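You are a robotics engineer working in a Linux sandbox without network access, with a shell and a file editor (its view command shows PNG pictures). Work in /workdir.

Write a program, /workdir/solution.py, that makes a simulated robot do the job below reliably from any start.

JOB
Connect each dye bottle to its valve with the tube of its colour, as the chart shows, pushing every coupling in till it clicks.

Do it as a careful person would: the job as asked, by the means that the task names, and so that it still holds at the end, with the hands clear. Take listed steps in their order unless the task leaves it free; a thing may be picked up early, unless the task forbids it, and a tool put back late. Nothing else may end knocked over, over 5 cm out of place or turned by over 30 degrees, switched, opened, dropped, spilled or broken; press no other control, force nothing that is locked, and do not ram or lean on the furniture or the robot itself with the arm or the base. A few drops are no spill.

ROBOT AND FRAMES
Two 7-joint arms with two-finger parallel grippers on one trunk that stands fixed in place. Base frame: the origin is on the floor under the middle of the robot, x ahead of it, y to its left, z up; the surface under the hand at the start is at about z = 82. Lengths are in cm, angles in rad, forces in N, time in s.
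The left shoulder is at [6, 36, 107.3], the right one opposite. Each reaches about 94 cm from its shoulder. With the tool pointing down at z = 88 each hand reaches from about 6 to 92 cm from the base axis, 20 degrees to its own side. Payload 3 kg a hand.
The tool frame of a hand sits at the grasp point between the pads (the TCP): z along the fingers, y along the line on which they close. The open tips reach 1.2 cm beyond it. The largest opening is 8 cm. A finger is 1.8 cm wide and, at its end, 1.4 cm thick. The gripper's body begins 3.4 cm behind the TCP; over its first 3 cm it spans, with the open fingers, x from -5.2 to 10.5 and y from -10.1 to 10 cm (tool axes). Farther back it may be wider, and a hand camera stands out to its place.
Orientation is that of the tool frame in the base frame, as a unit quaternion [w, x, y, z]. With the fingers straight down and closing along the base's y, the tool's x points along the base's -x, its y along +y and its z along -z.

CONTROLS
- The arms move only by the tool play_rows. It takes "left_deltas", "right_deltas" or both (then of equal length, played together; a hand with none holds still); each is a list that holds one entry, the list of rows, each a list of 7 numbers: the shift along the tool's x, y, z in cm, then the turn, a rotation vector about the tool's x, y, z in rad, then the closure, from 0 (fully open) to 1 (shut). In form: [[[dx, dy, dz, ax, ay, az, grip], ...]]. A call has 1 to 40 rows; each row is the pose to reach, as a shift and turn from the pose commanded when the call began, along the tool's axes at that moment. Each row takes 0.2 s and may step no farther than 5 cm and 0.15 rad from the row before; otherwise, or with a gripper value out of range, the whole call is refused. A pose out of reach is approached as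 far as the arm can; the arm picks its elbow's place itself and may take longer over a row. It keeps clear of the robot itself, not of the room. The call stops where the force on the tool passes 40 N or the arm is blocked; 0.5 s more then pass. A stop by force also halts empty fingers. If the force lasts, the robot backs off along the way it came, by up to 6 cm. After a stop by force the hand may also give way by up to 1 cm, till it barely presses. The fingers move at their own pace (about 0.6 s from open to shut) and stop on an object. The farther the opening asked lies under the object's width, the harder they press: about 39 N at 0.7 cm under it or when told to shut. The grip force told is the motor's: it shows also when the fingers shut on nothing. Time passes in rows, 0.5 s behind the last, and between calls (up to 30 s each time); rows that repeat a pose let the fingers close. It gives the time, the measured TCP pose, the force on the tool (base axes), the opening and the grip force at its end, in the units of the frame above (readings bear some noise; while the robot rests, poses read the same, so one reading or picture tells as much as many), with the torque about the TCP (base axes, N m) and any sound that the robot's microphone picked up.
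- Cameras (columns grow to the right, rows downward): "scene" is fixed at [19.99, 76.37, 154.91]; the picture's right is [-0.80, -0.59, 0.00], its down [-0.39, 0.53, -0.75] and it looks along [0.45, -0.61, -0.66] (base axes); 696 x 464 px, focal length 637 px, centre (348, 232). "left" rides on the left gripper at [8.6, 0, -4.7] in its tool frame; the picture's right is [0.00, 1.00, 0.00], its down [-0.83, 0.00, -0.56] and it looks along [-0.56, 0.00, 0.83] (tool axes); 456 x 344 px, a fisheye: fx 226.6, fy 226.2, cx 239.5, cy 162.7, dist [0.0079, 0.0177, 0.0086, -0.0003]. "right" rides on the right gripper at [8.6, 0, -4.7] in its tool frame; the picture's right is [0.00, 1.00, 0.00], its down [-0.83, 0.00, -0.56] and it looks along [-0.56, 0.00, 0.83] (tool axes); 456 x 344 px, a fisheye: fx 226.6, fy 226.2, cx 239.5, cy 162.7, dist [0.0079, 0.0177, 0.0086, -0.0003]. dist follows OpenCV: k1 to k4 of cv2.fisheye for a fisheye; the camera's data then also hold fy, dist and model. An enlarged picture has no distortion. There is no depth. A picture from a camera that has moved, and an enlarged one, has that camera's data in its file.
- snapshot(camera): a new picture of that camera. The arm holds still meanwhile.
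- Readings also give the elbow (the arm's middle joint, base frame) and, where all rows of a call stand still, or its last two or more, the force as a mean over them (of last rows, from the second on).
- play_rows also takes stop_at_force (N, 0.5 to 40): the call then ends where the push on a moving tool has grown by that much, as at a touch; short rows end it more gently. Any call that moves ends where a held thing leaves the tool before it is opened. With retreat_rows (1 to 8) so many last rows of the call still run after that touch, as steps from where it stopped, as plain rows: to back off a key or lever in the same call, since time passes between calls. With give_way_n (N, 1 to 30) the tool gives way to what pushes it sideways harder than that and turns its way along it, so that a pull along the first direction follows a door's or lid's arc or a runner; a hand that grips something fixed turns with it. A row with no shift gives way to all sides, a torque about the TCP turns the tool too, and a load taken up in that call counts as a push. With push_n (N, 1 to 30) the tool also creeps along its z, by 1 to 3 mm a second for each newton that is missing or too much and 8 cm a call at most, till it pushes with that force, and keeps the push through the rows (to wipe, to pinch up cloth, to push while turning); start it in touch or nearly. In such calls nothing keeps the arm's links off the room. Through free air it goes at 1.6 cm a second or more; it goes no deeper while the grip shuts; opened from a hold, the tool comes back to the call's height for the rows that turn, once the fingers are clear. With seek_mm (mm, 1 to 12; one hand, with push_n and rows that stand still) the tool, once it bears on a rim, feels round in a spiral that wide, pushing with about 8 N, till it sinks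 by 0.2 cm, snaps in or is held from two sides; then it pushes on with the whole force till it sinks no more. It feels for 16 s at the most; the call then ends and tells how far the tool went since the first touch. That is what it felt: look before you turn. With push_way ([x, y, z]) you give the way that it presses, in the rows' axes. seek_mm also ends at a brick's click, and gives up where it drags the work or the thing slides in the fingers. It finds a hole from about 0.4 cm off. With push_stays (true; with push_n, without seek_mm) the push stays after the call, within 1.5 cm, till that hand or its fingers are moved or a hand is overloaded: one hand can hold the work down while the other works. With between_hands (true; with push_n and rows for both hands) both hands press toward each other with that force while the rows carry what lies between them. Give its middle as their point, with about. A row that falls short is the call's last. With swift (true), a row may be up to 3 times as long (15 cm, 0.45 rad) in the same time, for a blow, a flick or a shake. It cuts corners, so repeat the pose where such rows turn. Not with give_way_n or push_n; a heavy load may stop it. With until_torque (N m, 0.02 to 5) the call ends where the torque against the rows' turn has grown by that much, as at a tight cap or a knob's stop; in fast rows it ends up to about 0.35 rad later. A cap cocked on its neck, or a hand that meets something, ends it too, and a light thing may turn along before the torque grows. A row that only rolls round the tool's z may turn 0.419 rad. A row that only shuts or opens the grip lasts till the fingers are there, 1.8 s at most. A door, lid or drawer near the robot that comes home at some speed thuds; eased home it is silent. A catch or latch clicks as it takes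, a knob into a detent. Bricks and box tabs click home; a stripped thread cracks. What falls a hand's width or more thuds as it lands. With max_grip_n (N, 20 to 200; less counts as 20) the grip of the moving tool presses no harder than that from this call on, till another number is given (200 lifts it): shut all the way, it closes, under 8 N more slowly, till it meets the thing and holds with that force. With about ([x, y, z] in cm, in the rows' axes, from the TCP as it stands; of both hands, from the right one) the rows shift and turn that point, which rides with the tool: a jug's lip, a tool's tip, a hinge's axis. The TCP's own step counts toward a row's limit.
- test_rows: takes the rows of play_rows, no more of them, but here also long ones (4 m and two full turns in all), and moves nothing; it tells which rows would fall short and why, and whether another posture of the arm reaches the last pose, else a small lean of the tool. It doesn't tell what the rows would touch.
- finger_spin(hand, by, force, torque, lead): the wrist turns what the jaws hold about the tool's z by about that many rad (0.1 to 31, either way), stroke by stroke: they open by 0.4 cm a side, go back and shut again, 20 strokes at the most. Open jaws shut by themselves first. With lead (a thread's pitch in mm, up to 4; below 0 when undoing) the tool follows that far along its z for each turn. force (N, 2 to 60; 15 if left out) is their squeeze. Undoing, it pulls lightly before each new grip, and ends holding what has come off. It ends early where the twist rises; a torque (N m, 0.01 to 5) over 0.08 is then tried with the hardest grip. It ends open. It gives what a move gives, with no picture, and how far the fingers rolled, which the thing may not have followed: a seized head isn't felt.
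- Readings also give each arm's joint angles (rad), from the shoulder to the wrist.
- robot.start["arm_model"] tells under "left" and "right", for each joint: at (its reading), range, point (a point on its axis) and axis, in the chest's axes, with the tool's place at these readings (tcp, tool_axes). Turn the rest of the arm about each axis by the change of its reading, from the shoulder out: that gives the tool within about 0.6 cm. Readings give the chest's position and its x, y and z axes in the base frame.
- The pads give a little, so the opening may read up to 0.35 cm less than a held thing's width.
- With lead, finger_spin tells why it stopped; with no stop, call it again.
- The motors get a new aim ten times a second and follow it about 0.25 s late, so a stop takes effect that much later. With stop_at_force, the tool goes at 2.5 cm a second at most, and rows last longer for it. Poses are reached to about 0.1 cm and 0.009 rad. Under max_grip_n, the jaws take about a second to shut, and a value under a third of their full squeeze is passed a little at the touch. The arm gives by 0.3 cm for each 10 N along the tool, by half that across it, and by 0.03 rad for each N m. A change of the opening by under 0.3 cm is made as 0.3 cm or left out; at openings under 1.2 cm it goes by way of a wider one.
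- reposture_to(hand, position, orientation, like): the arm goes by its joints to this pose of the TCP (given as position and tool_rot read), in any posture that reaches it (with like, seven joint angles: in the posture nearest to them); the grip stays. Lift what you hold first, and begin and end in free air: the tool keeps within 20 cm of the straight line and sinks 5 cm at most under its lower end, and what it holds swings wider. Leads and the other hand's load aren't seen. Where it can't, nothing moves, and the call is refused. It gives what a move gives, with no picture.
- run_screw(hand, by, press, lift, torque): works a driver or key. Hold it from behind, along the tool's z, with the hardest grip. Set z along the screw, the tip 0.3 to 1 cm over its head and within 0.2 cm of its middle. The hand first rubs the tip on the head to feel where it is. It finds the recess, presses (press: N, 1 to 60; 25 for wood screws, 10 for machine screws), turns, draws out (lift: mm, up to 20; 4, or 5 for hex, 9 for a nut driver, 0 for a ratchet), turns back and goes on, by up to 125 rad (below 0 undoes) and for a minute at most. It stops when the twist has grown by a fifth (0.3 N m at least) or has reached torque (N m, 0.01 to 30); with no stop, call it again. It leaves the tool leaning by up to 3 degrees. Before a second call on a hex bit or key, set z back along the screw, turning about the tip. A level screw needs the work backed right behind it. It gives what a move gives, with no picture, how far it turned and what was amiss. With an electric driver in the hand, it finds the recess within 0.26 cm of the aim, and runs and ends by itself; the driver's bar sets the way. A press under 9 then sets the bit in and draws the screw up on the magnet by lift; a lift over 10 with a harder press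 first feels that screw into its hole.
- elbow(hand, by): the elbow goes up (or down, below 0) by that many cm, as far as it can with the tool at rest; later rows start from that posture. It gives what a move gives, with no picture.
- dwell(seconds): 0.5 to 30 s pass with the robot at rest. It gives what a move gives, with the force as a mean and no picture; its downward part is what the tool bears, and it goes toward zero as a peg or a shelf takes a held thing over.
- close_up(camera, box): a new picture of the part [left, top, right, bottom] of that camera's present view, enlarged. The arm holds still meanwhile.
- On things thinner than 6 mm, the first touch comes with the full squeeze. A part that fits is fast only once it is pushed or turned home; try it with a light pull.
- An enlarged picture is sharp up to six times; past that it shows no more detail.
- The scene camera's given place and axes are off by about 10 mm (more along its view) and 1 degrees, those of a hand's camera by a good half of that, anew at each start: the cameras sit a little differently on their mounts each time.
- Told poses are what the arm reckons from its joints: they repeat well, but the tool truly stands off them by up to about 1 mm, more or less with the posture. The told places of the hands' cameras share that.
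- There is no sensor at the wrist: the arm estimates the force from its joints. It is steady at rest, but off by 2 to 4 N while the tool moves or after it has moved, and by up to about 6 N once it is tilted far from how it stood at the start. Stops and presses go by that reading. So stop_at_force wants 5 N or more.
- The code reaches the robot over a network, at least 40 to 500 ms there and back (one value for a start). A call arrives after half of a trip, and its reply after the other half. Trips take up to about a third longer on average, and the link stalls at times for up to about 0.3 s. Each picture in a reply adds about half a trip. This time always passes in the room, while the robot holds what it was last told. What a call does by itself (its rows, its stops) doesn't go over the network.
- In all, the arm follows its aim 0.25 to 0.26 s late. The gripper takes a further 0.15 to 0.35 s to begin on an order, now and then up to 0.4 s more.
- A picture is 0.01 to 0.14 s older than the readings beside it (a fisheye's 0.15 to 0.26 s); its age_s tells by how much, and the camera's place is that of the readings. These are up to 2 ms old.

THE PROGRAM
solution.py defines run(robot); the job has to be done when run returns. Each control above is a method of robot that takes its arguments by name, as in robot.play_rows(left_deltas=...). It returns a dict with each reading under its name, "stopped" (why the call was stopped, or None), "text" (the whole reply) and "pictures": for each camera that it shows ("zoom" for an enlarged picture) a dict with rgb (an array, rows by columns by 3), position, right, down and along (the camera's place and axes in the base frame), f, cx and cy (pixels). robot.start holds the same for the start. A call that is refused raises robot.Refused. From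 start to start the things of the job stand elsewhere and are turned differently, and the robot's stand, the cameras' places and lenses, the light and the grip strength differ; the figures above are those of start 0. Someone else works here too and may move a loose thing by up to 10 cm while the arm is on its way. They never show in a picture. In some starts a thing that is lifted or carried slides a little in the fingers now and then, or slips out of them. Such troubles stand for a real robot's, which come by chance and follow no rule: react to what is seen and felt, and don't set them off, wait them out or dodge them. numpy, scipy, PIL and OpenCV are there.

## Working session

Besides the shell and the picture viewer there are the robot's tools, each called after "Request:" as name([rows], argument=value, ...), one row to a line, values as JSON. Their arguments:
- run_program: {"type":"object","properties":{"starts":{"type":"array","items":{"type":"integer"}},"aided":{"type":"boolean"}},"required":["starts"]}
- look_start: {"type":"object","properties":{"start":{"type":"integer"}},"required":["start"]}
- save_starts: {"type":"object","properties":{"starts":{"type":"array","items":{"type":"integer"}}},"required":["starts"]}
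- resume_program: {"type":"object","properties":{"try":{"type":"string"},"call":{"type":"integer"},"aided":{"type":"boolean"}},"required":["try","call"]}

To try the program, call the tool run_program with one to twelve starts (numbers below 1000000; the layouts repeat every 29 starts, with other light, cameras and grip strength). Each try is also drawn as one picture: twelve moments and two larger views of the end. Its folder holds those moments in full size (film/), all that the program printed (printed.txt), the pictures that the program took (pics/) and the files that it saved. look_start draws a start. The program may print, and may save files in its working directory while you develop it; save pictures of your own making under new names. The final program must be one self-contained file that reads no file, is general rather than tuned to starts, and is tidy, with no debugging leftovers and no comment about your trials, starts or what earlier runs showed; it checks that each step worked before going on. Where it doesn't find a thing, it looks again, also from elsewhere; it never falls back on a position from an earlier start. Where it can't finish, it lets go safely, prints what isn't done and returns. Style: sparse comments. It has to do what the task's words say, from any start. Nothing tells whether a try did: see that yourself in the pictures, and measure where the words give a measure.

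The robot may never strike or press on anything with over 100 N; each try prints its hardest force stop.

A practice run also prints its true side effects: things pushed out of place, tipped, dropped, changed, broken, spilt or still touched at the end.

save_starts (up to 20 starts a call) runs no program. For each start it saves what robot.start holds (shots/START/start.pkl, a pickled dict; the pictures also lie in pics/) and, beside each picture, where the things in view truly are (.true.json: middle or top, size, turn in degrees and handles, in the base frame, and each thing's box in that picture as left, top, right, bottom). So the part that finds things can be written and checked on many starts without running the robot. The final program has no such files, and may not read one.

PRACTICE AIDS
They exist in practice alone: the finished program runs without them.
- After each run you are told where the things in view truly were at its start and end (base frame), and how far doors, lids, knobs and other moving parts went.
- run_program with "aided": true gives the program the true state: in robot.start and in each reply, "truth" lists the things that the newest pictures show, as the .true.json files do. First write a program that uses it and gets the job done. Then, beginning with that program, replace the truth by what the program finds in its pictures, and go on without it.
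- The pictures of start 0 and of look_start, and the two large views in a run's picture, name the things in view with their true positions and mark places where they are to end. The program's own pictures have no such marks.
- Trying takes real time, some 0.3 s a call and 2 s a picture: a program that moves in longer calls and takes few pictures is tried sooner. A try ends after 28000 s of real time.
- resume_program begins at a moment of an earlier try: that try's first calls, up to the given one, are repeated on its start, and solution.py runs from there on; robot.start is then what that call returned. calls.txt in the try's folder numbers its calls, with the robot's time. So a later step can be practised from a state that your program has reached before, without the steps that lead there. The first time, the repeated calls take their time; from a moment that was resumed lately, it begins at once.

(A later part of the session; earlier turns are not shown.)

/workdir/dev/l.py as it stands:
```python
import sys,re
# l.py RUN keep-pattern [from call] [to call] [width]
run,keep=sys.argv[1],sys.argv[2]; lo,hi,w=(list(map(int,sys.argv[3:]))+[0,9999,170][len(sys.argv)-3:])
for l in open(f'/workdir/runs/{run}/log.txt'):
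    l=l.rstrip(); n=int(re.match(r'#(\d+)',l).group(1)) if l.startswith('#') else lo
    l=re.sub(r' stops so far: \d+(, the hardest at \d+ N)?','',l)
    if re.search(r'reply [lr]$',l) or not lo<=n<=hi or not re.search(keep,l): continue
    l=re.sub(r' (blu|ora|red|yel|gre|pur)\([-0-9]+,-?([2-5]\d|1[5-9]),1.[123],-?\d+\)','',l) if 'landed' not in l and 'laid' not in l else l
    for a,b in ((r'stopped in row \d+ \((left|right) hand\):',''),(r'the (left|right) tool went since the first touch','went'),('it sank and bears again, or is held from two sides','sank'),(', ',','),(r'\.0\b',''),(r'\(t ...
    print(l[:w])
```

View /workdir/pics/m.png

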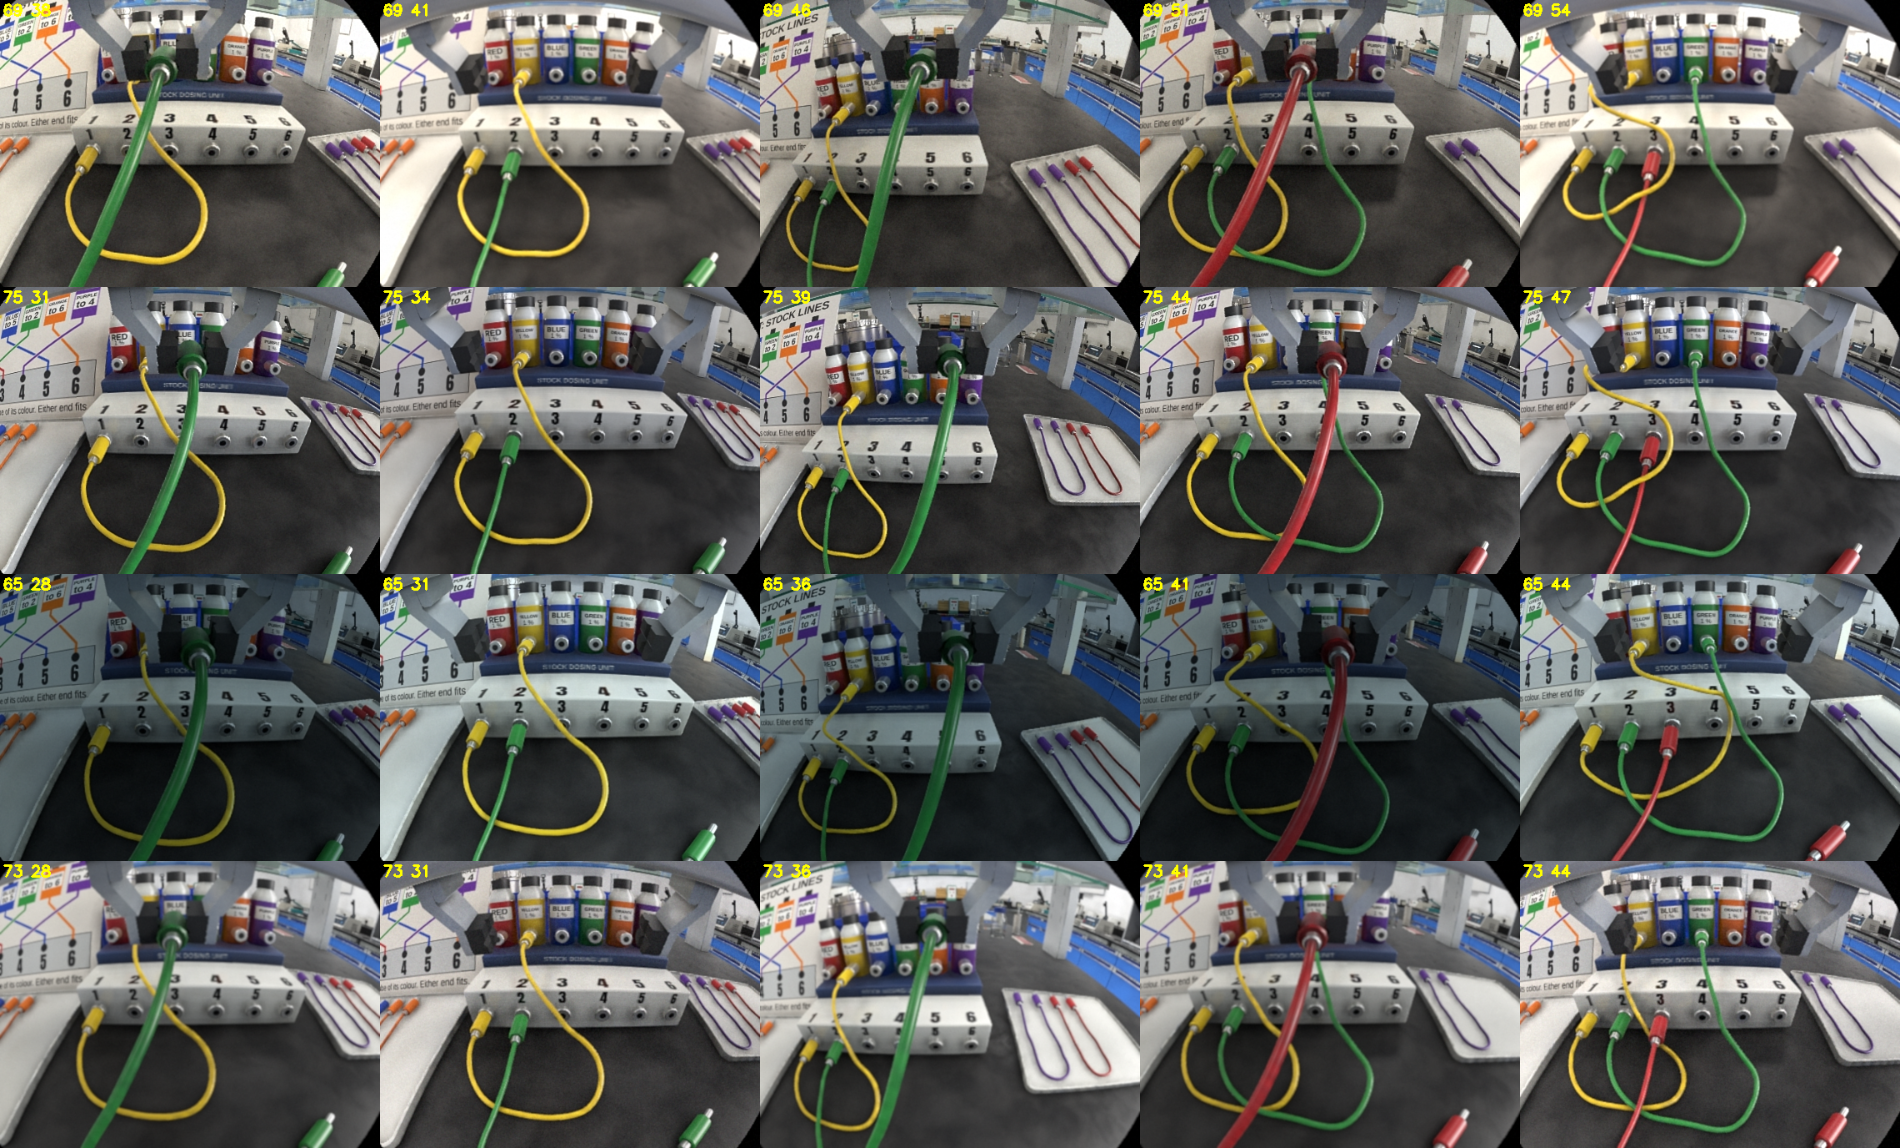

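```bash
cd /workdir && python dev/l.py 027_start67 "ADVANCE|TROUBLE|laid|spot|touch|width|near|seen|reply" 574 640 190; echo; python dev/l.py 027_start73 "ADVANCE|TROUBLE|laid|spot|touch|width|near|seen|reply" 458 492 190; echo;  python dev/l.py 027_start74 "ADVANCE|TROUBLE|laid|spot|touch|width|near|seen|reply" 458 530 190; echo; python dev/l.py 027_start66 "ADVANCE|TROUBLE|laid|spot|touch|width|near|seen|reply" 37 130 170
```

```text
#577 p91 t1099 seen orange [47.59,-20.85,83.27] [.46,-.89,-.02] [-13.04,-27.07,-1.52] 0 False [0,0] TRUE ([47.8,-21,82.7],-62,0)
#577 p91 t1099 ADVANCE orange 10 right 0 0 TRUE ([59,-3.6,84.6],2,1) ([47.8,-21,82.7],-62,0)
#580 p92 t1104 near orange [47.55,-20.67,83.12] [.47,-.88,-.02] .98 TRUE ([47.8,-21,82.7],-62,0)
#583 p92 t1110 touch right 0 0 [-1.08,.36,0] 2.92 True [.1,-.01,.63] [-1.391,-.511,1.969,2.59,.286,.4,1.438]
#586 p92 t1114 touch right 0 0 [-1.08,.36,0] 2.92 True [.08,-.03,.62] [-1.391,-.511,1.97,2.592,.29,.393,1.435]
#587 p92 t1116 width 0
#587 p92 t1116 TROUBLE the orange tube is not in the fingers as it should be ora(-13,-27,.5,-67) [[-.136,-.51,-.361,2.498,-.101,.949,-.428],[-1.375,-.506,1.953,2.588,.283,.41,1.435]]
#597 p94 t1133 seen orange [47.79,-20.78,83.25] [.41,-.91,-.04] [-12.84,-27.01,-1.54] 0 False [0,0] TRUE ([47.9,-20.9,82.7],-67,0)
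#597 p94 t1133 ADVANCE orange 10 right 0 2.5 TRUE ([59,-3.6,84.6],2,1) ([47.9,-20.9,82.7],-67,0)
#600 p95 t1138 near orange [47.73,-20.59,83.19] [.4,-.92,-.01] 1 TRUE ([47.9,-20.9,82.7],-67,0)
#603 p95 t1145 touch right 0 0 [-1.16,.37,0] 2.92 True [.01,.02,.54] [-1.384,-.543,1.967,2.564,.321,.447,1.492]
#606 p95 t1149 touch right 0 0 [-1.16,.37,0] 2.92 True [.01,.04,.53] [-1.382,-.543,1.967,2.564,.323,.447,1.491]
#607 p95 t1150 width 0
#607 p95 t1150 TROUBLE the orange tube is not in the fingers as it should be ora(-12,-27,.5,-68) [[-.136,-.51,-.361,2.498,-.101,.949,-.428],[-1.374,-.539,1.953,2.559,.316,.464,1.492]]
#617 p97 t1168 seen orange [48.03,-20.66,83.25] [.41,-.91,-.05] [-12.59,-26.9,-1.54] 0 False [0,0] TRUE ([48.1,-20.9,82.7],-67,0)
#617 p97 t1168 ADVANCE orange 10 right 6.31 3.58 TRUE ([59,-3.6,84.6],2,1) ([48.1,-20.9,82.7],-67,0)
#619 p98 t1171 spot [6,-26.5,-.9] .32
#624 p98 t1183 touch right 6.31 0 [-1.05,.38,0] 2.6 True [-.04,.07,-.41] [-1.267,-.611,2.007,2.532,.405,.466,1.47]
#625 p98 t1185 width .25
#635 p99 t1206 laid [-.31,-26.3,-.9] ora(7,-26,1,-16)
#638 p100 t1209 seen orange [66.96,-19.53,83.22] [.96,-.28,0] [6.36,-26.35,-1.57] 0 False [0,0] TRUE ([67.1,-19.4,83.2],-16,0)
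#638 p100 t1209 ADVANCE orange 10 right 0 0 TRUE ([59,-3.6,84.6],2,1) ([67.1,-19.4,83.2],-16,0)

#463 p72 t887 seen blue [46.99,-23.97,83.1] [.58,-.81,-.03] [-12.11,-21.11,-1.55] 0 False [0,0] TRUE ([47.1,-24.3,82.7],-55,0)
#463 p72 t887 ADVANCE blue 8 right 0 .9 TRUE ([58.1,-9.4,84.6],-1,-1) ([47.1,-24.3,82.7],-55,0)
#466 p73 t892 near blue [46.99,-23.75,82.97] [.58,-.81,-.03] 1 TRUE ([47.1,-24.3,82.7],-55,0)
#469 p73 t898 touch right 0 0 [-.95,.35,0] 2.92 False [.06,-.03,-.22] [.724,.164,-.407,2.63,-.841,.367,2.061]
#470 p73 t899 reply r the force on the tool passed its limit at 40 N 
#470 p73 t899 width 2.44
#470 p73 t899 TROUBLE the blue tube is not in the fingers as it should be blu(-12,-21,.7,-55) [[-.084,-.62,-.201,2.602,-.077,.956,-.229],[.721,.162,-.403,2.628,-.833,.37,2.051]]
#480 p75 t916 seen blue [47.22,-23.9,83.09] [.59,-.81,-.03] [-11.89,-21.04,-1.55] 0 False [0,0] TRUE ([47.3,-24.2,82.7],-55,0)
#480 p75 t916 ADVANCE blue 8 right 0 3.4 TRUE ([58.1,-9.4,84.6],-1,-1) ([47.3,-24.2,82.7],-55,0)
#483 p76 t921 near blue [47.19,-23.67,82.98] [.58,-.82,-.02] .98 TRUE ([47.3,-24.2,82.7],-55,0)
#486 p76 t927 touch right 0 0 [-.96,.36,0] 2.92 True [0,.04,-.23] [.7,.166,-.375,2.621,-.838,.379,2.075]
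#487 p76 t929 width 1.3

#463 p71 t919 seen blue [50.65,-19.59,83.04] [.44,-.9,-.04] [-13.99,-21.72,-1.6] 0 False [0,0] TRUE ([50.9,-19.8,82.7],-65,0)
#463 p71 t919 ADVANCE blue 8 left 0 .56 TRUE ([63.8,-4.5,84.6],0,1) ([50.9,-19.8,82.7],-65,0)
#466 p72 t924 near blue [50.68,-19.33,82.88] [.43,-.9,-.03] .96 TRUE ([50.9,-19.8,82.7],-65,0)
#469 p72 t929 touch left 0 0 [-1.13,.35,0] 2.92 True [.03,-.04,.87] [.401,.75,.487,1.815,-.59,.349,.12]
#472 p72 t934 touch left 0 0 [-1.13,.35,0] 2.92 True [0,-.08,.9] [.393,.754,.497,1.812,-.581,.354,.108]
#472 p72 t934 TROUBLE the fingers don't get down to the blue tube blu(-14,-22,.7,-65) gre(-2,6,2.6,2) red(6,11,8.8,2) yel(-2,10,2.6,2) yel(7,6,8.8,2) [[.393,.754,.497,1.812,-.581,.354,.108],
#479 p73 t951 seen blue [50.61,-19.62,83.04] [.44,-.9,-.05] [-14.03,-21.76,-1.6] 0 False [0,0] TRUE ([50.9,-19.8,82.7],-65,0)
#479 p73 t951 ADVANCE blue 8 left 0 3.06 TRUE ([63.8,-4.5,84.6],0,1) ([50.9,-19.8,82.7],-65,0)
#482 p74 t956 near blue [50.71,-19.39,82.85] [.43,-.9,0] .96 TRUE ([50.9,-19.8,82.7],-65,0)
#485 p74 t961 touch left 0 0 [-1.13,.38,0] 2.92 True [.07,.05,.93] [.398,.75,.483,1.824,-.599,.318,.122]
#488 p74 t965 touch left 0 0 [-1.13,.38,0] 2.92 True [.07,-.01,.95] [.393,.752,.489,1.826,-.593,.312,.117]
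#488 p74 t965 TROUBLE the fingers don't get down to the blue tube blu(-14,-22,.7,-65) gre(-2,6,2.6,2) red(6,11,8.8,2) yel(-2,10,2.6,2) yel(7,6,8.8,2) [[.393,.752,.489,1.826,-.593,.312,.117],
#495 p75 t982 seen blue [50.62,-19.6,83.03] [.44,-.9,-.04] [-14.02,-21.73,-1.61] 0 False [0,0] TRUE ([50.9,-19.8,82.7],-65,0)
#498 p76 t990 seen blue [50.8,-19.72,83.1] [.4,-.92,-.01] [-13.84,-21.86,-1.54] 0 False [0,0] TRUE ([50.9,-19.8,82.7],-65,0)
#498 p76 t990 ADVANCE blue 8 right 3.68 3.42 TRUE ([63.8,-4.5,84.6],0,1) ([50.9,-19.8,82.7],-65,0)
#500 p77 t994 spot [-4,-23.5,-.9] .45
#505 p77 t1004 touch right 3.68 0 [-1.05,.38,0] 2.6 True [-.02,.07,-.24] [.956,.288,-.442,2.445,-.55,.51,2.077]
#506 p77 t1006 width .29
#516 p78 t1027 laid [-7.68,-23.53,-.9] blu(-4,-25,1.2,-29) gre(-2,6,2.6,2) ora(3,26,1.2,0) ora(3,30,1.2,-1) red(6,11,8.8,2) yel(-2,10,2.6,2) yel(7,6,8.8,2)
#521 p79 t1038 seen blue [61.01,-22.44,82.98] [.86,-.51,.01] [-3.61,-24.49,-1.66] 0 False [0,0] TRUE ([61.1,-22.6,83.2],-29,1)
#521 p79 t1038 ADVANCE blue 8 left 0 .84 TRUE ([63.8,-4.5,84.6],1,1) ([61.1,-22.6,83.2],-29,1)
#524 p80 t1042 near blue [60.9,-22.4,83.19] [.87,-.49,0] .96 TRUE ([61.1,-22.6,83.2],-29,1)
#527 p80 t1048 touch left 0 0 [-.51,.38,0] 2.92 True [0,-.03,.04] [.602,.951,.291,1.36,-.634,.553,.716]
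#528 p80 t1050 width 1.31

#41 p16 t53 seen yellow [63.37,13.55,83.26] [1,-.02,.01] [7.94,16.79,-1.47] 0 False [None,None] TRUE ([63.6,13.5,83.2],0,0)
#41 p16 t53 ADVANCE yellow 0 left 11.55 4.28 TRUE ([63.6,13.5,83.2],0,0) ([63.6,9.5,83.2],0,0)
#43 p17 t55 spot [-6,9.5,-.9] .12
#48 p17 t62 touch left 11.55 .38 [0,.25,0] 2.6 True [.02,.01,.7] [-.424,.529,.894,2.311,-1.178,.529,1.407]
#51 p17 t67 touch left 11.55 .38 [0,.25,0] 2.6 True [.07,.03,.6] [-.415,.529,.887,2.309,-1.18,.527,1.41]
#52 p17 t68 width 0
#52 p17 t68 TROUBLE the yellow tube is not in the fingers as it should be yel(9,13,1.1,0) [[-.419,.525,.888,2.311,-1.176,.529,1.408],[-.12,-.574,-.279,2.56,-.096,.953,-.3
#62 p19 t91 seen yellow [63.57,13.29,83.12] [1,.03,0] [8.16,16.57,-1.61] 0 False [None,None] TRUE ([63.5,13.2,83.2],2,0)
#62 p19 t91 ADVANCE yellow 0 left 12.47 3.95 TRUE ([63.5,13.2,83.2],2,0) ([63.5,9.1,83.2],2,0)
#64 p20 t93 spot [-6,9.5,-.9] .13
#69 p20 t101 touch left 12.47 0 [0,.25,0] 2.6 True [0,0,.12] [.225,.281,.18,2.478,-.735,.209,1.094]
#70 p20 t102 width .26
#80 p21 t122 laid [-11.35,8.73,-.9] blu(6,28,1.1,1) blu(6,32,1.1,2) gre(19,-40,1.1,-7) gre(19,-44,1.1,-7) ora(7,24,1.1,1) ora(8,20,1.1,1) red(18,-32,1.1,-7) red(19,-36,1.
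#89 p25 t132 seen yellow [41.69,13.13,82.99] [-1,-.03,.07] [-13.47,13.31,-1.75] 1.85 True [.19,.19] TRUE ([56.1,9.5,83.2],190,1)
#89 p25 t132 ADVANCE yellow 0 left 0 3.54 TRUE ([56.1,9.5,83.2],190,1) ([56.5,7.5,83.4],164,-7)
#93 p26 t140 near yellow [41.99,12.1,83.71] [-1,.05,-.04] .38 TRUE ([56.1,9.5,83.2],190,1)
#96 p26 t145 touch left 0 2.17 [-3.19,.21,0] 2.22 False [0,.05,-.36] [.328,.204,.22,2.482,.096,.654,-2.723]
#97 p26 t147 width .26
#97 p26 t147 TROUBLE the yellow tube is not in the fingers as it should be yel(1,12,1.2,9) yel(2,10,1.3,-21) [[.328,.204,.22,2.482,.096,.654,-2.723],[-.12,-.574,-.279,2.5
#114 p31 t175 seen yellow [54.12,9.54,83.21] [.95,.32,.02] [-.66,11.51,-1.52] .68 True [1.67,1.67] TRUE ([56.3,9.8,83.3],190,2)
#114 p31 t175 seen yellow [40.98,12.78,82.96] [-.96,-.27,.02] [-14.12,12.86,-1.77] 1.63 True [.02,.02] TRUE ([56.3,9.8,83.3],190,2)
#114 p31 t175 seen yellow [42.29,8.38,83.01] [-.99,-.13,.02] [-12.21,8.69,-1.73] 1.75 False [.59,.59] TRUE ([56.3,9.8,83.3],190,2)
#114 p31 t175 ADVANCE yellow 0 left 0 2.34 TRUE ([56.3,9.8,83.3],190,2) ([56.5,7.6,83.3],159,-4)
#118 p32 t183 near yellow [42.27,8.45,82.97] [-.99,.1,-.05] .41 TRUE ([56.3,9.8,83.3],190,2)
#121 p32 t188 touch left 0 .64 [-3.25,.2,0] 2.92 False [.01,0,-.24] [.246,.278,.361,2.412,-.009,.646,-2.637]
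#122 p32 t190 width .22
#122 p32 t190 TROUBLE the yellow tube is not in the fingers as it should be yel(1,12,1.2,10) yel(2,10,1.2,-21) [[.246,.278,.363,2.412,-.009,.644,-2.637],[-.12,-.574,-.278
#123 p32 t191 reply l the force on the tool passed its limit at 40 N 
```

```bash
cd /workdir && ls && wc -l src/*.py && cat mk.sh && cat src/c_job.py
```

```text
MUJOCO_LOG.TXT
dev
mk.sh
pics
runs
shots
solution.py
src
src_019
src_020
src_021
src_023
src_026
start0
  529 src/a_vision.py
  201 src/b_robot.py
  667 src/c_job.py
   56 src/dbg.py
   21 src/x1.py
   20 src/x2.py
    1 src/x3.py
    1 src/x4.py
   36 src/x5.py
   47 src/x6.py
   10 src/x7.py
 1589 total
#!/bin/sh
cd /workdir; cat src/a_vision.py src/b_robot.py src/c_job.py src/dbg.py $1 > solution.py; python -m py_compile solution.py; rm -rf __pycache__; date


SAFE, CARRY, HOIST = 20.0, 12.0, 44.5
VALVE_LEAN, BOTTLE_LEAN = 0.25, 0.38
OPENING = 2.2
FRONT_EDGE = 19.0
SLACK = 25.0
LANDING = -1.05
DROOP = 0.09
TRIES = 9
# A coupling clicks only when it is straight: push, then push harder while raising and swaying its tail.
PUSHES = [(21, through((0, 0.13), (0, 0.13))), (23, through((0, 0.25), (0, 0.25), (0, 0.05))),
          (23, through((0.2, -0.1), (-0.2, -0.1), (0, -0.35), (0, -0.1)))]

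# Where to take hold: on a coupling's body, or on its tube with the coupling `ahead` cm farther on.
Target = collections.namedtuple("Target", "colour middle axis ahead")
Grip = collections.namedtuple("Grip", "cost position angles opening span")
Hold = collections.namedtuple("Hold", "cost hand target ground")
# What a hand holds, where it took it, the lean at which it lies level and how low it is in the fingers.
Held = collections.namedtuple("Held", "colour position angles level low")


class Job:
    def __init__(self, robot):
        self.link = Link(robot)
        self.left, self.right = self.hands = Hand(self.link, "left"), Hand(self.link, "right")
        self.unit = self.board = self.edge = None
        self.wanted, self.plugged, self.started = [], set(), set()
        self.hints, self.misses, self.tries = {}, [], collections.Counter()
        self.lost, self.checked, self.pops = False, False, 0

    def other(self, hand):
        return self.right if hand is self.left else self.left

    def worker(self, socket):
        """The hand that can push at that socket and leave the other one room on the unit."""
        return self.left if socket % 6 < 3 else self.right

    def solids(self):
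        unit = self.unit.solids(self.plugged | self.started) if self.unit else []
        return unit + ([self.board] if self.board else [])

    def unit_for(self, hand):
        """The unit at the height at which that hand's camera sees it."""
        return Unit([*self.unit.origin[:2], hand.bench + VALVE_HEIGHT], self.unit.yaw)

    def spot(self, x, y, height):
        """A point given along the unit's x and y, at a height over the bench."""
        return self.unit.world([x, y, height - VALVE_HEIGHT])

    def anchor(self, colour):
        """Where the tube of that colour is plugged in, or None."""
        return next((self.unit.sockets[s] - 3.5 * X for s in self.plugged if self.wanted[s] == colour), None)

    def room(self, position, angles, opening=OPENING):
        points = position + hand_points(opening) @ attitude(angles).T
        return min((solid.gap(points).min() for solid in self.solids()), default=np.inf)

    # Getting about

    def travel(self, hand, position, angles, height=SAFE, **options):
        """Goes there by way of a height at which the hand passes over all that is in between."""
        hand.rise(min(height, CARRY))
        start, start_angles, angles = hand.position, hand.angles, np.array(angles, float)
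        for level in np.arange(BENCH + height, BENCH + SAFE + 4, 2):
            a, b = start + max(0, level - start[2]) * Z, position + max(0, level - position[2]) * Z
            if all(self.room(a + s * (b - a), start_angles + s * (angles - start_angles), hand.opening) > 1
                   for s in np.linspace(0, 1, 15)):
                break
        step = options.get("step", 4.0)
        if a[2] > start[2] + 1.2:
            hand.go(a, step=step, within=4)
        if b[2] > position[2] + 0.5:
            hand.go(b, angles, step=step, within=4)
        hand.go(position, angles, **options)

    def rest(self, hand):
        middle = self.unit.origin[1] if self.unit else 0
        home = np.array([44, middle + 50 * hand.side, BENCH + 29])
        if np.linalg.norm(hand.position - home) > 3:
            self.travel(hand, home, (0, 0.2, 0), height=17, within=12, opening=None if hand.held else 8)
            with contextlib.suppress(Trouble):
                hand.take_posture(ELBOW_UP)
            if np.linalg.norm(hand.position - home) > 3:
                hand.go(home, (0, 0.2, 0), within=3)

    def in_reach(self, hand, x, y, height, yaw, lean):
        """That pose, or the nearest that the hand reaches, giving up yaw, lean and y in turn."""
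        for shift, tilt, turn in itertools.product(range(0, 30, 2), (0, 0.2, 0.4), (0, 0.2, 0.4, 0.6)):
            pose = self.spot(x, y + shift * hand.side, height), (self.unit.yaw + yaw * (1 - turn), lean + tilt, 0)
            if hand.reaches(*pose):
                return pose
        raise Trouble(f"the {hand.name} hand doesn't reach over the bench")

    # Learning the scene

    def find_unit(self, hand, views=()):
        stands = iter([(42, 0, 32), (48, -12 * hand.side, 36), (48, 12 * hand.side, 36), (36, 0, 40)])
        views = list(views)
        while True:
            if not views:
                stand = next(stands, None)
                if stand is None:
                    raise Trouble("the dosing unit is nowhere to be seen")
                self.travel(hand, np.array(stand) + BENCH * Z, (0, 0.2, 0), settle=2, opening=8)
                views.append(hand.look())
            unit, score = rough_unit(views.pop())
            note("rough", unit and unit.origin, score)
            if score > (0.6 if self.plugged else 0.72):
                self.unit = unit
                return

    def calibrate(self, hand):
        """Finds the camera's true mount and the unit's place from several views of the sockets."""
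        views = []
        for x, y, height, yaw, lean in ((-8, 0, 20, 0, 0.75), (-2, 0, 20, 0, 0), (-7, 6, 14, -0.6, LEAN),
                                        (-6, 0, 9, 0, LEAN), (-7, -6, 14, 0.6, LEAN), (-7, 0, 15, 0, LEAN)):
            self.travel(hand, self.spot(x, y, height), (self.unit.yaw + yaw, lean, 0), height=0, settle=2)
            views.append(hand.look())
        unit, mount, seen = fit_unit(views, self.unit, range(12), (1.5, 0.9, 0.5, 0.4))
        colours = sorted_colours(views, unit.dyes, 50)
        if len(seen) < 50 or len(set(seen)) < 12 or not colours:
            raise Trouble("the sockets are not where the unit seemed to be")
        self.unit, hand.mount, hand.bench = unit, mount, unit.bench
        self.edge = unit.origin[0] - FRONT_EDGE
        hand.white = np.median([view.white for view in views], axis=0)
        return colours

    def study_chart(self):
        for side, x, y, height in ((1, -4, 33, 24), (1, -10, 28, 28), (1, -2, 42, 22), (1, -14, 38, 30),
                                   (-1, -6, 33, 26), (-1, -14, 28, 30)):
            hand = self.left if side > 0 else self.right
            self.travel(hand, self.spot(x, side * y, height), (self.unit.yaw, 0.45, 0), settle=2, opening=8)
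            colours, board = read_chart(hand.look(), hand.bench)
            if colours:
                self.board = board
                return colours
        raise Trouble("the chart can't be read")

    def spot_tubes(self, hand):
        """Notes which tubes lie at that hand's side of the unit."""
        ground = self.survey(hand, self.spot(3, 28 * hand.side, 0))
        for colour in HUES:
            ends = [middle for middle, _, doubt in ground.couplings(colour) if doubt < 0.5]
            if ends:
                self.hints[colour] = np.mean(ends, axis=0)
        note("hints", {c: self.unit.local(p)[:2].round().tolist() for c, p in self.hints.items()})

    def learn_scene(self):
        first = [self.right.first[0]] if self.unit is None else []
        self.rest(self.left)
        self.find_unit(self.right, first)
        self.calibrate(self.right)
        self.spot_tubes(self.right)
        self.rest(self.right)
        bottles = self.calibrate(self.left)
        valves = self.study_chart()
        self.spot_tubes(self.left)
        self.wanted = valves + bottles
        note("scene", self.unit.origin, self.left.bench, self.right.bench)

    def track_unit(self, hand, socket):
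        """Fits the unit to its free sockets from in front of that one, and gives those that are seen."""
        _, y, z = self.unit.places[socket]
        free = [s for s in range(12) if s not in self.plugged]
        enough = np.clip(len(set(free) - self.started) - 1, 1, 3)
        stands = (-4.5, 12.6 + 0.8 * z), (4.5, 17.5), (-7, 20), (7, 20)
        for wide, (aside, height) in itertools.product((False, True), stands):
            self.travel(hand, *self.in_reach(hand, -6, y + aside, height, 0, LEAN), height=CARRY, step=2.5, settle=2)
            view = hand.look()
            guess = wide and rough_unit(view)[0] or self.unit
            guess = Unit([*guess.origin[:2], hand.bench + VALVE_HEIGHT], guess.yaw)
            unit, _, seen = fit_unit([view], guess, free, (1.8, 0.8, 0.4) if wide else (1.3, 0.4), hand.mount)
            dyes = tinted(view, unit.dyes, self.wanted[6:]).sum()
            note("track", unit.origin - self.unit.origin, np.degrees(unit.yaw), seen, len(free), dyes, wide)
            if dyes >= 2 + wide and len(seen) >= enough:
                self.unit, self.lost = unit, False
                return seen
        self.lost = True
        raise Trouble("the unit is not where it was")

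    def refind_unit(self):
        self.rest(self.left)
        self.find_unit(self.right)
        self.track_unit(self.right, 9)

    def survey(self, hand, point, height=SAFE):
        """A picture of the bench round a point, from above."""
        self.rest(self.other(hand))
        x, y, _ = self.unit.local(point)
        stand, angles = self.spot(np.clip(x - 3, -9, 8), y, height), (self.unit.yaw, 0.0, 0)
        for _ in range(40):
            if hand.reaches(stand, angles):
                break
            stand = stand + normed((hand.shoulder + 45 * X - stand) * [1, 1, 0])
        self.travel(hand, stand, angles, height=17, settle=2, within=3, opening=None if hand.held else 8)
        note("survey", hand.name, self.unit.local(hand.position))
        return Ground(hand.look(), self.unit_for(hand), self.solids(), self.edge)

    # Choosing a hold

    def plan_grip(self, hand, target, ground):
        """The cheapest way for that hand to take a target, or None."""
        colour, middle, axis, ahead = target
        clutter, grips = ground.clutter(colour, middle, axis), []
        radius = TUBE if ahead else RADIUS
        lean = np.clip((VALVE_LEAN if self.anchor(colour) is None else BOTTLE_LEAN) + np.arcsin(axis[2]), 0.1, 0.42)
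        skews = np.radians([0, 30, -30] if ahead else [0, 12, -12, 24, -24, 36, -36, 48, -48, 60, -60])
        for skew, play in itertools.product(skews, (1.5, 0.8)):
            yaw = wrapped(np.arctan2(axis[1], axis[0]) + skew + 0.8 * hand.side) - 0.8 * hand.side
            span = min(2 * radius + 1.8 * abs(np.sin(skew)), 3.0) / max(np.cos(skew), 0.85)
            angles, opening = np.array([yaw, lean, 0]), span + play + 0.6 * bool(ahead)
            position = grip_position(middle, radius, angles)
            if not (hand.reaches(position, angles) and hand.reaches(position + 7 * Z, angles)):
                continue
            room = self.room(position, angles, opening)
            if room > 0.35:
                swept = patch_points(middle - SETBACK * heading(yaw), heading(yaw), heading(yaw + np.pi / 2),
                                     1.2, opening / 2 + 1.5, ground.STEP)
                cost = (2 * skew ** 2 + 0.5 * max(0, 1.2 - room) + 0.05 * (play < 1)
                        + 1.5 * ground.at(clutter, swept).sum() * ground.STEP ** 2)
                grips.append(Grip(cost, position, angles, opening, span))
        return min(grips, key=lambda grip: grip.cost, default=None)

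    def can_start(self, hand, socket):
        lean = VALVE_LEAN if socket < 6 else BOTTLE_LEAN
        return hand.reaches(self.unit.sockets[socket] + [-2, 0, 1], (self.unit.yaw, lean, 0))

    def best_hold(self, targets, ground, hands, socket):
        """The cheapest hold on one of the (cost, target) for any of the hands, or None."""
        holds = []
        for (cost, target), hand in itertools.product(targets, hands):
            if grip := self.plan_grip(hand, target, ground):
                cost += grip.cost + 0.1 * max(0, -hand.side * target.middle[1] - 14)
                cost += 2.5 * sum(miss.colour == target.colour and np.linalg.norm(miss.middle - target.middle) < 1.5
                                  for miss in self.misses)
                if not target.ahead and hand is not self.worker(socket):
                    cost += 0.9 if self.can_start(hand, socket) else 2.0
                holds.append(Hold(cost, hand, target, ground))
        return cheapest(holds)

    def hold_on_end(self, socket, ground, hands):
        """The best hold on a free coupling in view, or else on the tube just behind it."""
        colour, ends = self.wanted[socket], []
        for middle, axis, doubt in ground.couplings(colour):
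            curls = self.anchor(colour) is None and ground.lies_left(colour, middle, axis)
            ends.append((doubt + 1.5 * curls, Target(colour, middle, axis, 0)))
            note("seen", colour, middle, axis, self.unit.local(middle), doubt, bool(curls), [g and round(float(g.cost), 2) for h in self.hands for g in [self.plan_grip(h, ends[-1][1], ground)]])
        hold = self.best_hold(ends, ground, hands, socket)
        if hold and hold.cost < 3:
            return hold
        behind = []
        for (doubt, end), (point, way) in itertools.product(ends, ground.stretches(colour)):
            ahead = np.linalg.norm(end.middle - point)
            if 3.5 < ahead < 13 and (end.middle - point) @ end.axis > 0.6 * ahead:
                way = way * np.sign(way @ (end.middle - point))
                behind.append((3.2 + 2 * doubt + 0.06 * ahead, Target(colour, point, way, ahead)))
        return cheapest([hold, self.best_hold(behind, ground, hands, socket)])

    def hold_on_tube(self, socket, ground, hand):
        """The best hold on a tube whose free end is out of sight: as near to that end as may be."""
        colour = self.wanted[socket]
        anchor, targets = self.anchor(colour), []
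        length = None if anchor is None else ground.along_tube(colour, anchor)
        for point, way in ground.stretches(colour):
            for axis in (way, -way):
                cost = 7 + 0.03 * np.linalg.norm(point - self.unit.origin) - 0.3 * axis[0]
                if anchor is not None:
                    here, farther = ground.at(length, np.array([point, point + 0.6 * axis]))
                    cost += 2 * (farther < here) - 0.1 * here
                if anchor is None or min(here / 2, np.linalg.norm(point - anchor)) > 6:
< truncated lines 301-425 >
...olour] = above - 4 * Z
        self.travel(hand, above, angles, height=CARRY, step=2.5)
        hand.move(above - 3.1 * Z, step=0.35, stop_at_force=7)
        self.let_go(hand)
        note("laid", self.unit.local(point), ends(self))

    def gauge(self, hand, socket):
        """The tip and the axis of the held coupling in the tool's frame, seen against the white block."""
        colour, level, y = hand.held.colour, (0, hand.held.level, 0), self.unit.places[socket, 1]
        between = y + (PITCH / 2 if socket % 6 == 5 else -PITCH / 2)
        hand.go(self.unit.world([-6.8, between, 9]), (self.unit.yaw, 0, 0), step=2, settle=2, within=3)
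        frame = hand.axes @ attitude(level).T
        middle = hand.position - frame @ grip_position((0.05 + hand.held.low) * Z, RADIUS, level)
        view = hand.look_at(middle, 2.2)
        middle, axis, shown = fit_coupling([view], [view.silhouette(colour)], frame, middle,
                                           [0.5, 0.06, 0.25, 0.04, 0.15], ferrule=True,
                                           starts=[(0, 0, 0, 0, 0), (0, 0, -0.3, 0, 0.15), (0, 0, 0.5, 0, -0.2)])
        note("gauge", colour, middle, axis, shown, (middle - hand.position) @ frame, axis @ frame, hand.opening)
        if shown < 0.55 or not 1.0 < hand.opening < 1.55 or (middle - hand.position) @ axis < -0.1:
            raise Trouble(f"the {colour} coupling sits badly in the fingers")
        return (middle + TO_TIP * axis - DROOP * frame[:, 2] - hand.position) @ hand.axes, axis @ hand.axes

    def aim(self, hand, socket):
        """Brings the held coupling before its socket; gives the pose at which its tip is at the mouth."""
        self.track_unit(hand, socket)
        tip, axis = self.gauge(hand, socket)
        unit = self.unit_for(hand)
        way, left = unit.axes[:, 0], unit.axes[:, 1]
        nominal = attitude((unit.yaw, hand.held.level, -0.1 * hand.side * (hand is self.worker(socket))))
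        angles = angles_of(Rotation.align_vectors([way], [nominal @ axis])[0].as_matrix() @ nominal, unit.yaw)
        lean = np.clip(angles[1], *((0.1, 0.47) if socket < 6 else (0.27, 0.7)))
        note("lean", angles[1], lean)
        if abs(lean - angles[1]) > 0.08:
            raise Trouble(f"the {hand.held.colour} coupling has tilted in the fingers")
        angles[1] = lean
        mouth = unit.sockets[socket] - attitude(angles) @ tip
        if socket < 6 and self.plugged & {max(6, socket + 5), socket + 6}:
            # A tube from the bottles hangs in the way: come down beside it and brush it aside.
            beside = mouth - 2.2 * way + (4 if self.tries[socket] % 3 == 2 else -4) * left
            hand.go(beside + 8 * Z, angles, step=2)
            hand.go(beside + 1.8 * Z, angles, step=1.5)
            hand.go(mouth - 2.2 * way + 1.8 * Z, angles, step=1)
        hand.go(mouth - 1.8 * way, angles, step=1.5)
        return mouth, angles

    def set_in(self, hand, socket, mouth, angles):
        """Feels the held coupling into its socket, as far as the catch."""
        way, left = self.unit.axes[:, 0], self.unit.axes[:, 1]
        force, enough, plenty = (10, 0.08, 0.3) if hand is self.worker(socket) else (8.5, 0.33, 0.55)

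        def depth():
            if hand.opening < 0.9:
                self.started.add(socket)
                raise Trouble(f"the {self.wanted[socket]} coupling has slipped from the fingers")
            return (hand.position - mouth) @ way

        for aside, up in ((0, 0), (0, 0.2), (0, -0.2), (0.3, 0), (-0.3, 0)):
            start = mouth + aside * left + up * Z
            hand.go(start - 0.6 * way, angles, step=0.5, settle=2)
            note("aim", angles, hand.held.colour, hand.position, "socket", self.unit_for(hand).sockets[socket], self.link.readings[hand.name + "_joint angles"])
            stopped = hand.move(start + 1.0 * way, angles, step=0.08, stop_at_force=6)
            note("in", bool(stopped), (hand.position - mouth) @ self.unit.axes, hand.force, hand.held.colour, hand.position)
            for width in (0.22, 0.3):
                if not -0.9 < depth() < plenty:
                    break
                hand.press(way, force, spiral(width, 0.18))
                note("pressed", (hand.position - mouth) @ self.unit.axes, hand.force, hand.held.colour, hand.position)
            if depth() > enough:
                self.started.add(socket)
                return True
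            hand.move(hand.position - 0.5 * way, step=0.25)
        hand.go(mouth - 2.2 * way, angles, step=0.5)
        return False

    def coupling_in(self, hand, socket):
        """The coupling that sits in a socket as a target, and how deep it is in; or None and None."""
        colour, unit = self.wanted[socket], self.unit_for(hand)
        guess = unit.sockets[socket] + (1 - TO_TIP) * unit.axes[:, 0]
        view = hand.look_at(guess, 3.5)
        middle, axis, shown = fit_coupling([view], [view.tint(colour)], unit.axes, guess, [0.5, 0.2, 0.06, 0.04, 0.06])
        note("inside", socket, colour, middle, axis, shown, (middle - unit.sockets[socket]) @ unit.axes + TO_TIP * X)
        if shown < 0.5:
            return None, None
        return Target(colour, middle, axis, 0), (middle - unit.sockets[socket]) @ unit.axes[:, 0] + TO_TIP

    def regrip(self, hand, socket):
        """Takes hold of a coupling that sits loosely in its socket."""
        self.rest(self.other(hand))
        empty = socket in self.track_unit(hand, socket)
        angles = np.array([self.unit.yaw, VALVE_LEAN if socket < 6 else BOTTLE_LEAN, -0.1 * hand.side])
        hand.go(self.unit.sockets[socket] + [-2.5, 0, 8], angles, step=2.5, settle=2, opening=5)
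        target, depth = self.coupling_in(hand, socket)
        if empty or not target:
            self.started.discard(socket)
            self.hints[self.wanted[socket]] = self.spot(-5, self.unit.places[socket, 1], 0)
            raise Trouble(f"the {self.wanted[socket]} coupling is no longer in its socket")
        position = grip_position(target.middle, RADIUS, angles)
        hand.go(position + 2.4 * upright(angles), angles, step=2, settle=2, opening=OPENING)
        for force in (7, 9):
            if not hand.move(position, angles, step=0.4, stop_at_force=force):
                break
        if hand.position[2] > position[2] + 0.4:
            raise Trouble(f"the fingers don't get down to the {target.colour} coupling")
        self.close_on(hand, target._replace(axis=X), angles)
        hand.held = hand.held._replace(position=None)
        if depth < 0.2:
            self.draw_out(hand, socket)

    def draw_out(self, hand, socket):
        self.started.discard(socket)
        hand.go(hand.position - 3.2 * self.unit.axes[:, 0], step=0.3)

    @contextlib.contextmanager
    def unit_held(self, holder, socket):
        """Presses the unit onto the bench, as near to the socket as the working hand leaves room for."""
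        y = holder.side * min(holder.side * self.unit.places[socket, 1] + 14.6, 12.3)
        touch = self.unit_for(holder).world([2.0, y, 4.72])
        angles = (self.unit.yaw - holder.side * np.pi / 2, 0.65 if abs(y) > 12 else 0.5, 0.55 * holder.side)
        holder.take_posture(ELBOW_OUT)
        self.travel(holder, touch + [-2, 4 * holder.side, 9], angles, height=17, opening=0)
        holder.go(touch + 0.8 * Z, angles, step=2)
        try:
            holder.press(-Z, 27, np.zeros((9, 2)), push_stays=True)
            note("hold", holder.position - touch, holder.force, self.link.readings[holder.name + "_joint angles"])
            if holder.force[2] < 10:
                raise Trouble("the unit is not held down")
            yield
        finally:
            holder.move(holder.position + [-0.3, 0.3 * holder.side, 2], step=0.5)
            holder.move(holder.position + [-2, 4 * holder.side, 8], step=2.5, opening=8)
        self.rest(holder)

    def click(self, hand, socket):
        """Pushes a started coupling home and lets go, or draws it out again if it doesn't click."""
        begin, way, heard = hand.position, self.unit.axes[:, 0], len(self.link.sounds)
        for push in (*PUSHES, None):
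            stopped = hand.press(way, *push) if push else hand.move(hand.position + 0.6 * way, step=0.08, stop_at_force=9)
            note("push", push and push[0], bool(stopped), self.link.sounds[heard:], (hand.position - begin) @ self.unit.axes, hand.force, hand.held.colour, hand.position)
            if self.link.sounds[heard:][-1:] == ["snap"]:
                self.started.discard(socket)
                self.plugged.add(socket)
                hand.ease_off(way)
                return self.let_go(hand)
            if hand.opening < 0.9:
                raise Trouble(f"the {self.wanted[socket]} coupling has slipped from the fingers")
            if stopped or (hand.position - begin) @ way > 1.3:
                break
        self.draw_out(hand, socket)

    # The job as a whole

    def advance(self, socket):
        """One step towards that socket: plugs its coupling in, or lays it where that can be done."""
        worker = self.worker(socket)
        self.checked = False
        if socket not in self.started and not worker.held:
            hold = self.choose_hold(socket)
            hand, ahead = hold.hand, hold.target.ahead
            note("ADVANCE", self.wanted[socket], socket, hand.name, ahead, hold.cost)
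            if ahead or not self.can_start(hand, socket):
                spot = self.clear_spot(hand, socket)
                self.take(hold)
                self.lay(hand, spot - min(ahead, spot[0] - self.edge - 3) * X, (self.unit.yaw, LEAN, 0))
                return
            self.take(hold)
            if self.anchor(hold.target.colour) is None:
                self.hoist(hand, socket)
            if hand is not worker:
                if not any(self.set_in(hand, socket, *self.aim(hand, socket)) for _ in range(2)):
                    raise Trouble(f"the {hold.target.colour} coupling doesn't find its socket")
                hand.ease_off(self.unit.axes[:, 0])
                self.let_go(hand)
        if not worker.held:
            self.regrip(worker, socket)
        for _ in range(3):
            pose = None if socket in self.started else self.aim(worker, socket)
            with self.unit_held(self.other(worker), socket):
                if pose is None or self.set_in(worker, socket, *pose):
                    self.click(worker, socket)
            if socket in self.plugged:
                note("PLUGGED", socket, ends(self))
                return
            self.tries[socket] += 1
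        raise Trouble(f"the {self.wanted[socket]} coupling doesn't click home")

    def check(self):
        """Looks at every plugged coupling; one that is gone or stands out counts as not plugged."""
        self.pops, hand, depths = self.link.sounds.count("pop"), self.right, {}
        self.rest(self.left)
        for y in (6.3, -6.3, 12, 0, -12):
            unsure = [s for s in sorted(self.plugged - set(depths)) if abs(self.unit.places[s, 1] - y) < 7]
            if not unsure:
                continue
            self.travel(hand, *self.in_reach(hand, 2, y, 20, 0, 0), settle=2, opening=8)
            view, unit = hand.look(), self.unit_for(hand)
            for socket in unsure:
                target, depth = self.coupling_in(hand, socket)
                if target:
                    depths[socket] = depth
                elif find_bore(view, unit.sockets[socket], unit.axes, 0.6) is not None:
                    note("GONE", socket)
                    self.plugged.discard(socket)
        note("depths", {s: round(float(d), 2) for s, d in sorted(depths.items())}, "unseen", self.plugged - set(depths))
        slopes = [(depths[a] - depths[b]) / (a - b) for a, b in itertools.combinations(depths, 2) if a // 6 == b // 6]
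        slope = np.median(slopes) if len(slopes) > 9 else 0
        depths = {socket: depth - slope * (socket % 6 - 2.5) for socket, depth in depths.items()}
        for socket, depth in depths.items():
            if depth < np.median([SEATED, *(d for s, d in depths.items() if s // 6 == socket // 6)]) - 0.42:
                note("LOOSE", socket)
                self.plugged.discard(socket)
                self.started.add(socket)
        self.checked = True

    def recover(self, socket=None):
        """Puts down what a hand still holds and brings both hands clear."""
        for hand in sorted(self.hands, key=lambda hand: hand.held is not None):
            with contextlib.suppress(Trouble):
                if hand.held and hand.opening > 0.12 and socket not in self.started:
                    if self.lost and hand.held.position is not None:
                        self.lay(hand, hand.held.position, hand.held.angles)
                    else:
                        self.lay(hand, self.clear_spot(hand, socket), (self.unit.yaw, LEAN, 0))
            with contextlib.suppress(Trouble):
                self.let_go(hand)
            with contextlib.suppress(Trouble):
                self.rest(hand)

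    def attempt(self, step, socket=None):
        try:
            if self.lost:
                self.refind_unit()
            step() if socket is None else step(socket)
        except Trouble as trouble:
            print(f"Trying again: {trouble}")
            note("TROUBLE", str(trouble), ends(self), [self.link.readings[h.name + "_joint angles"] for h in self.hands])
            self.recover(socket)

    def todo(self):
        """The sockets still to do: tube by tube from the left, the valve before the bottle."""
        order = [s for valve in range(6) for s in (valve, self.wanted.index(self.wanted[valve], 6))]
        return [s for s in order if s not in self.plugged]

    def work(self):
        while not self.wanted and self.tries["scene"] < 4:
            self.tries["scene"] += 1
            self.attempt(self.learn_scene)
        while self.wanted:
            socket = next((s for s in self.todo()[:len(self.todo()) - 12 + LIMIT] if self.tries[s] < TRIES), None)
            doubtful = self.link.sounds.count("pop") > self.pops or (socket is None and not self.checked)
            if doubtful and self.tries["check"] < TRIES:
                self.tries["check"] += 1
                self.attempt(self.check)
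            elif socket is not None:
                self.tries[socket] += 1
                self.attempt(self.advance, socket)
            else:
                break
        self.recover()


def cheapest(holds):
    return min(filter(None, holds), key=lambda hold: hold.cost, default=None)


def run(robot):
    job = Job(robot)
    job.work()
    if not job.wanted:
        print("Not done: the unit or its chart could not be made out; no tube is connected.")
    for socket in job.todo() if job.wanted else []:
        place = f"valve {socket + 1}" if socket < 6 else "its bottle"
        print(f"Not done: the {job.wanted[socket]} tube is not connected to {place}.")
```

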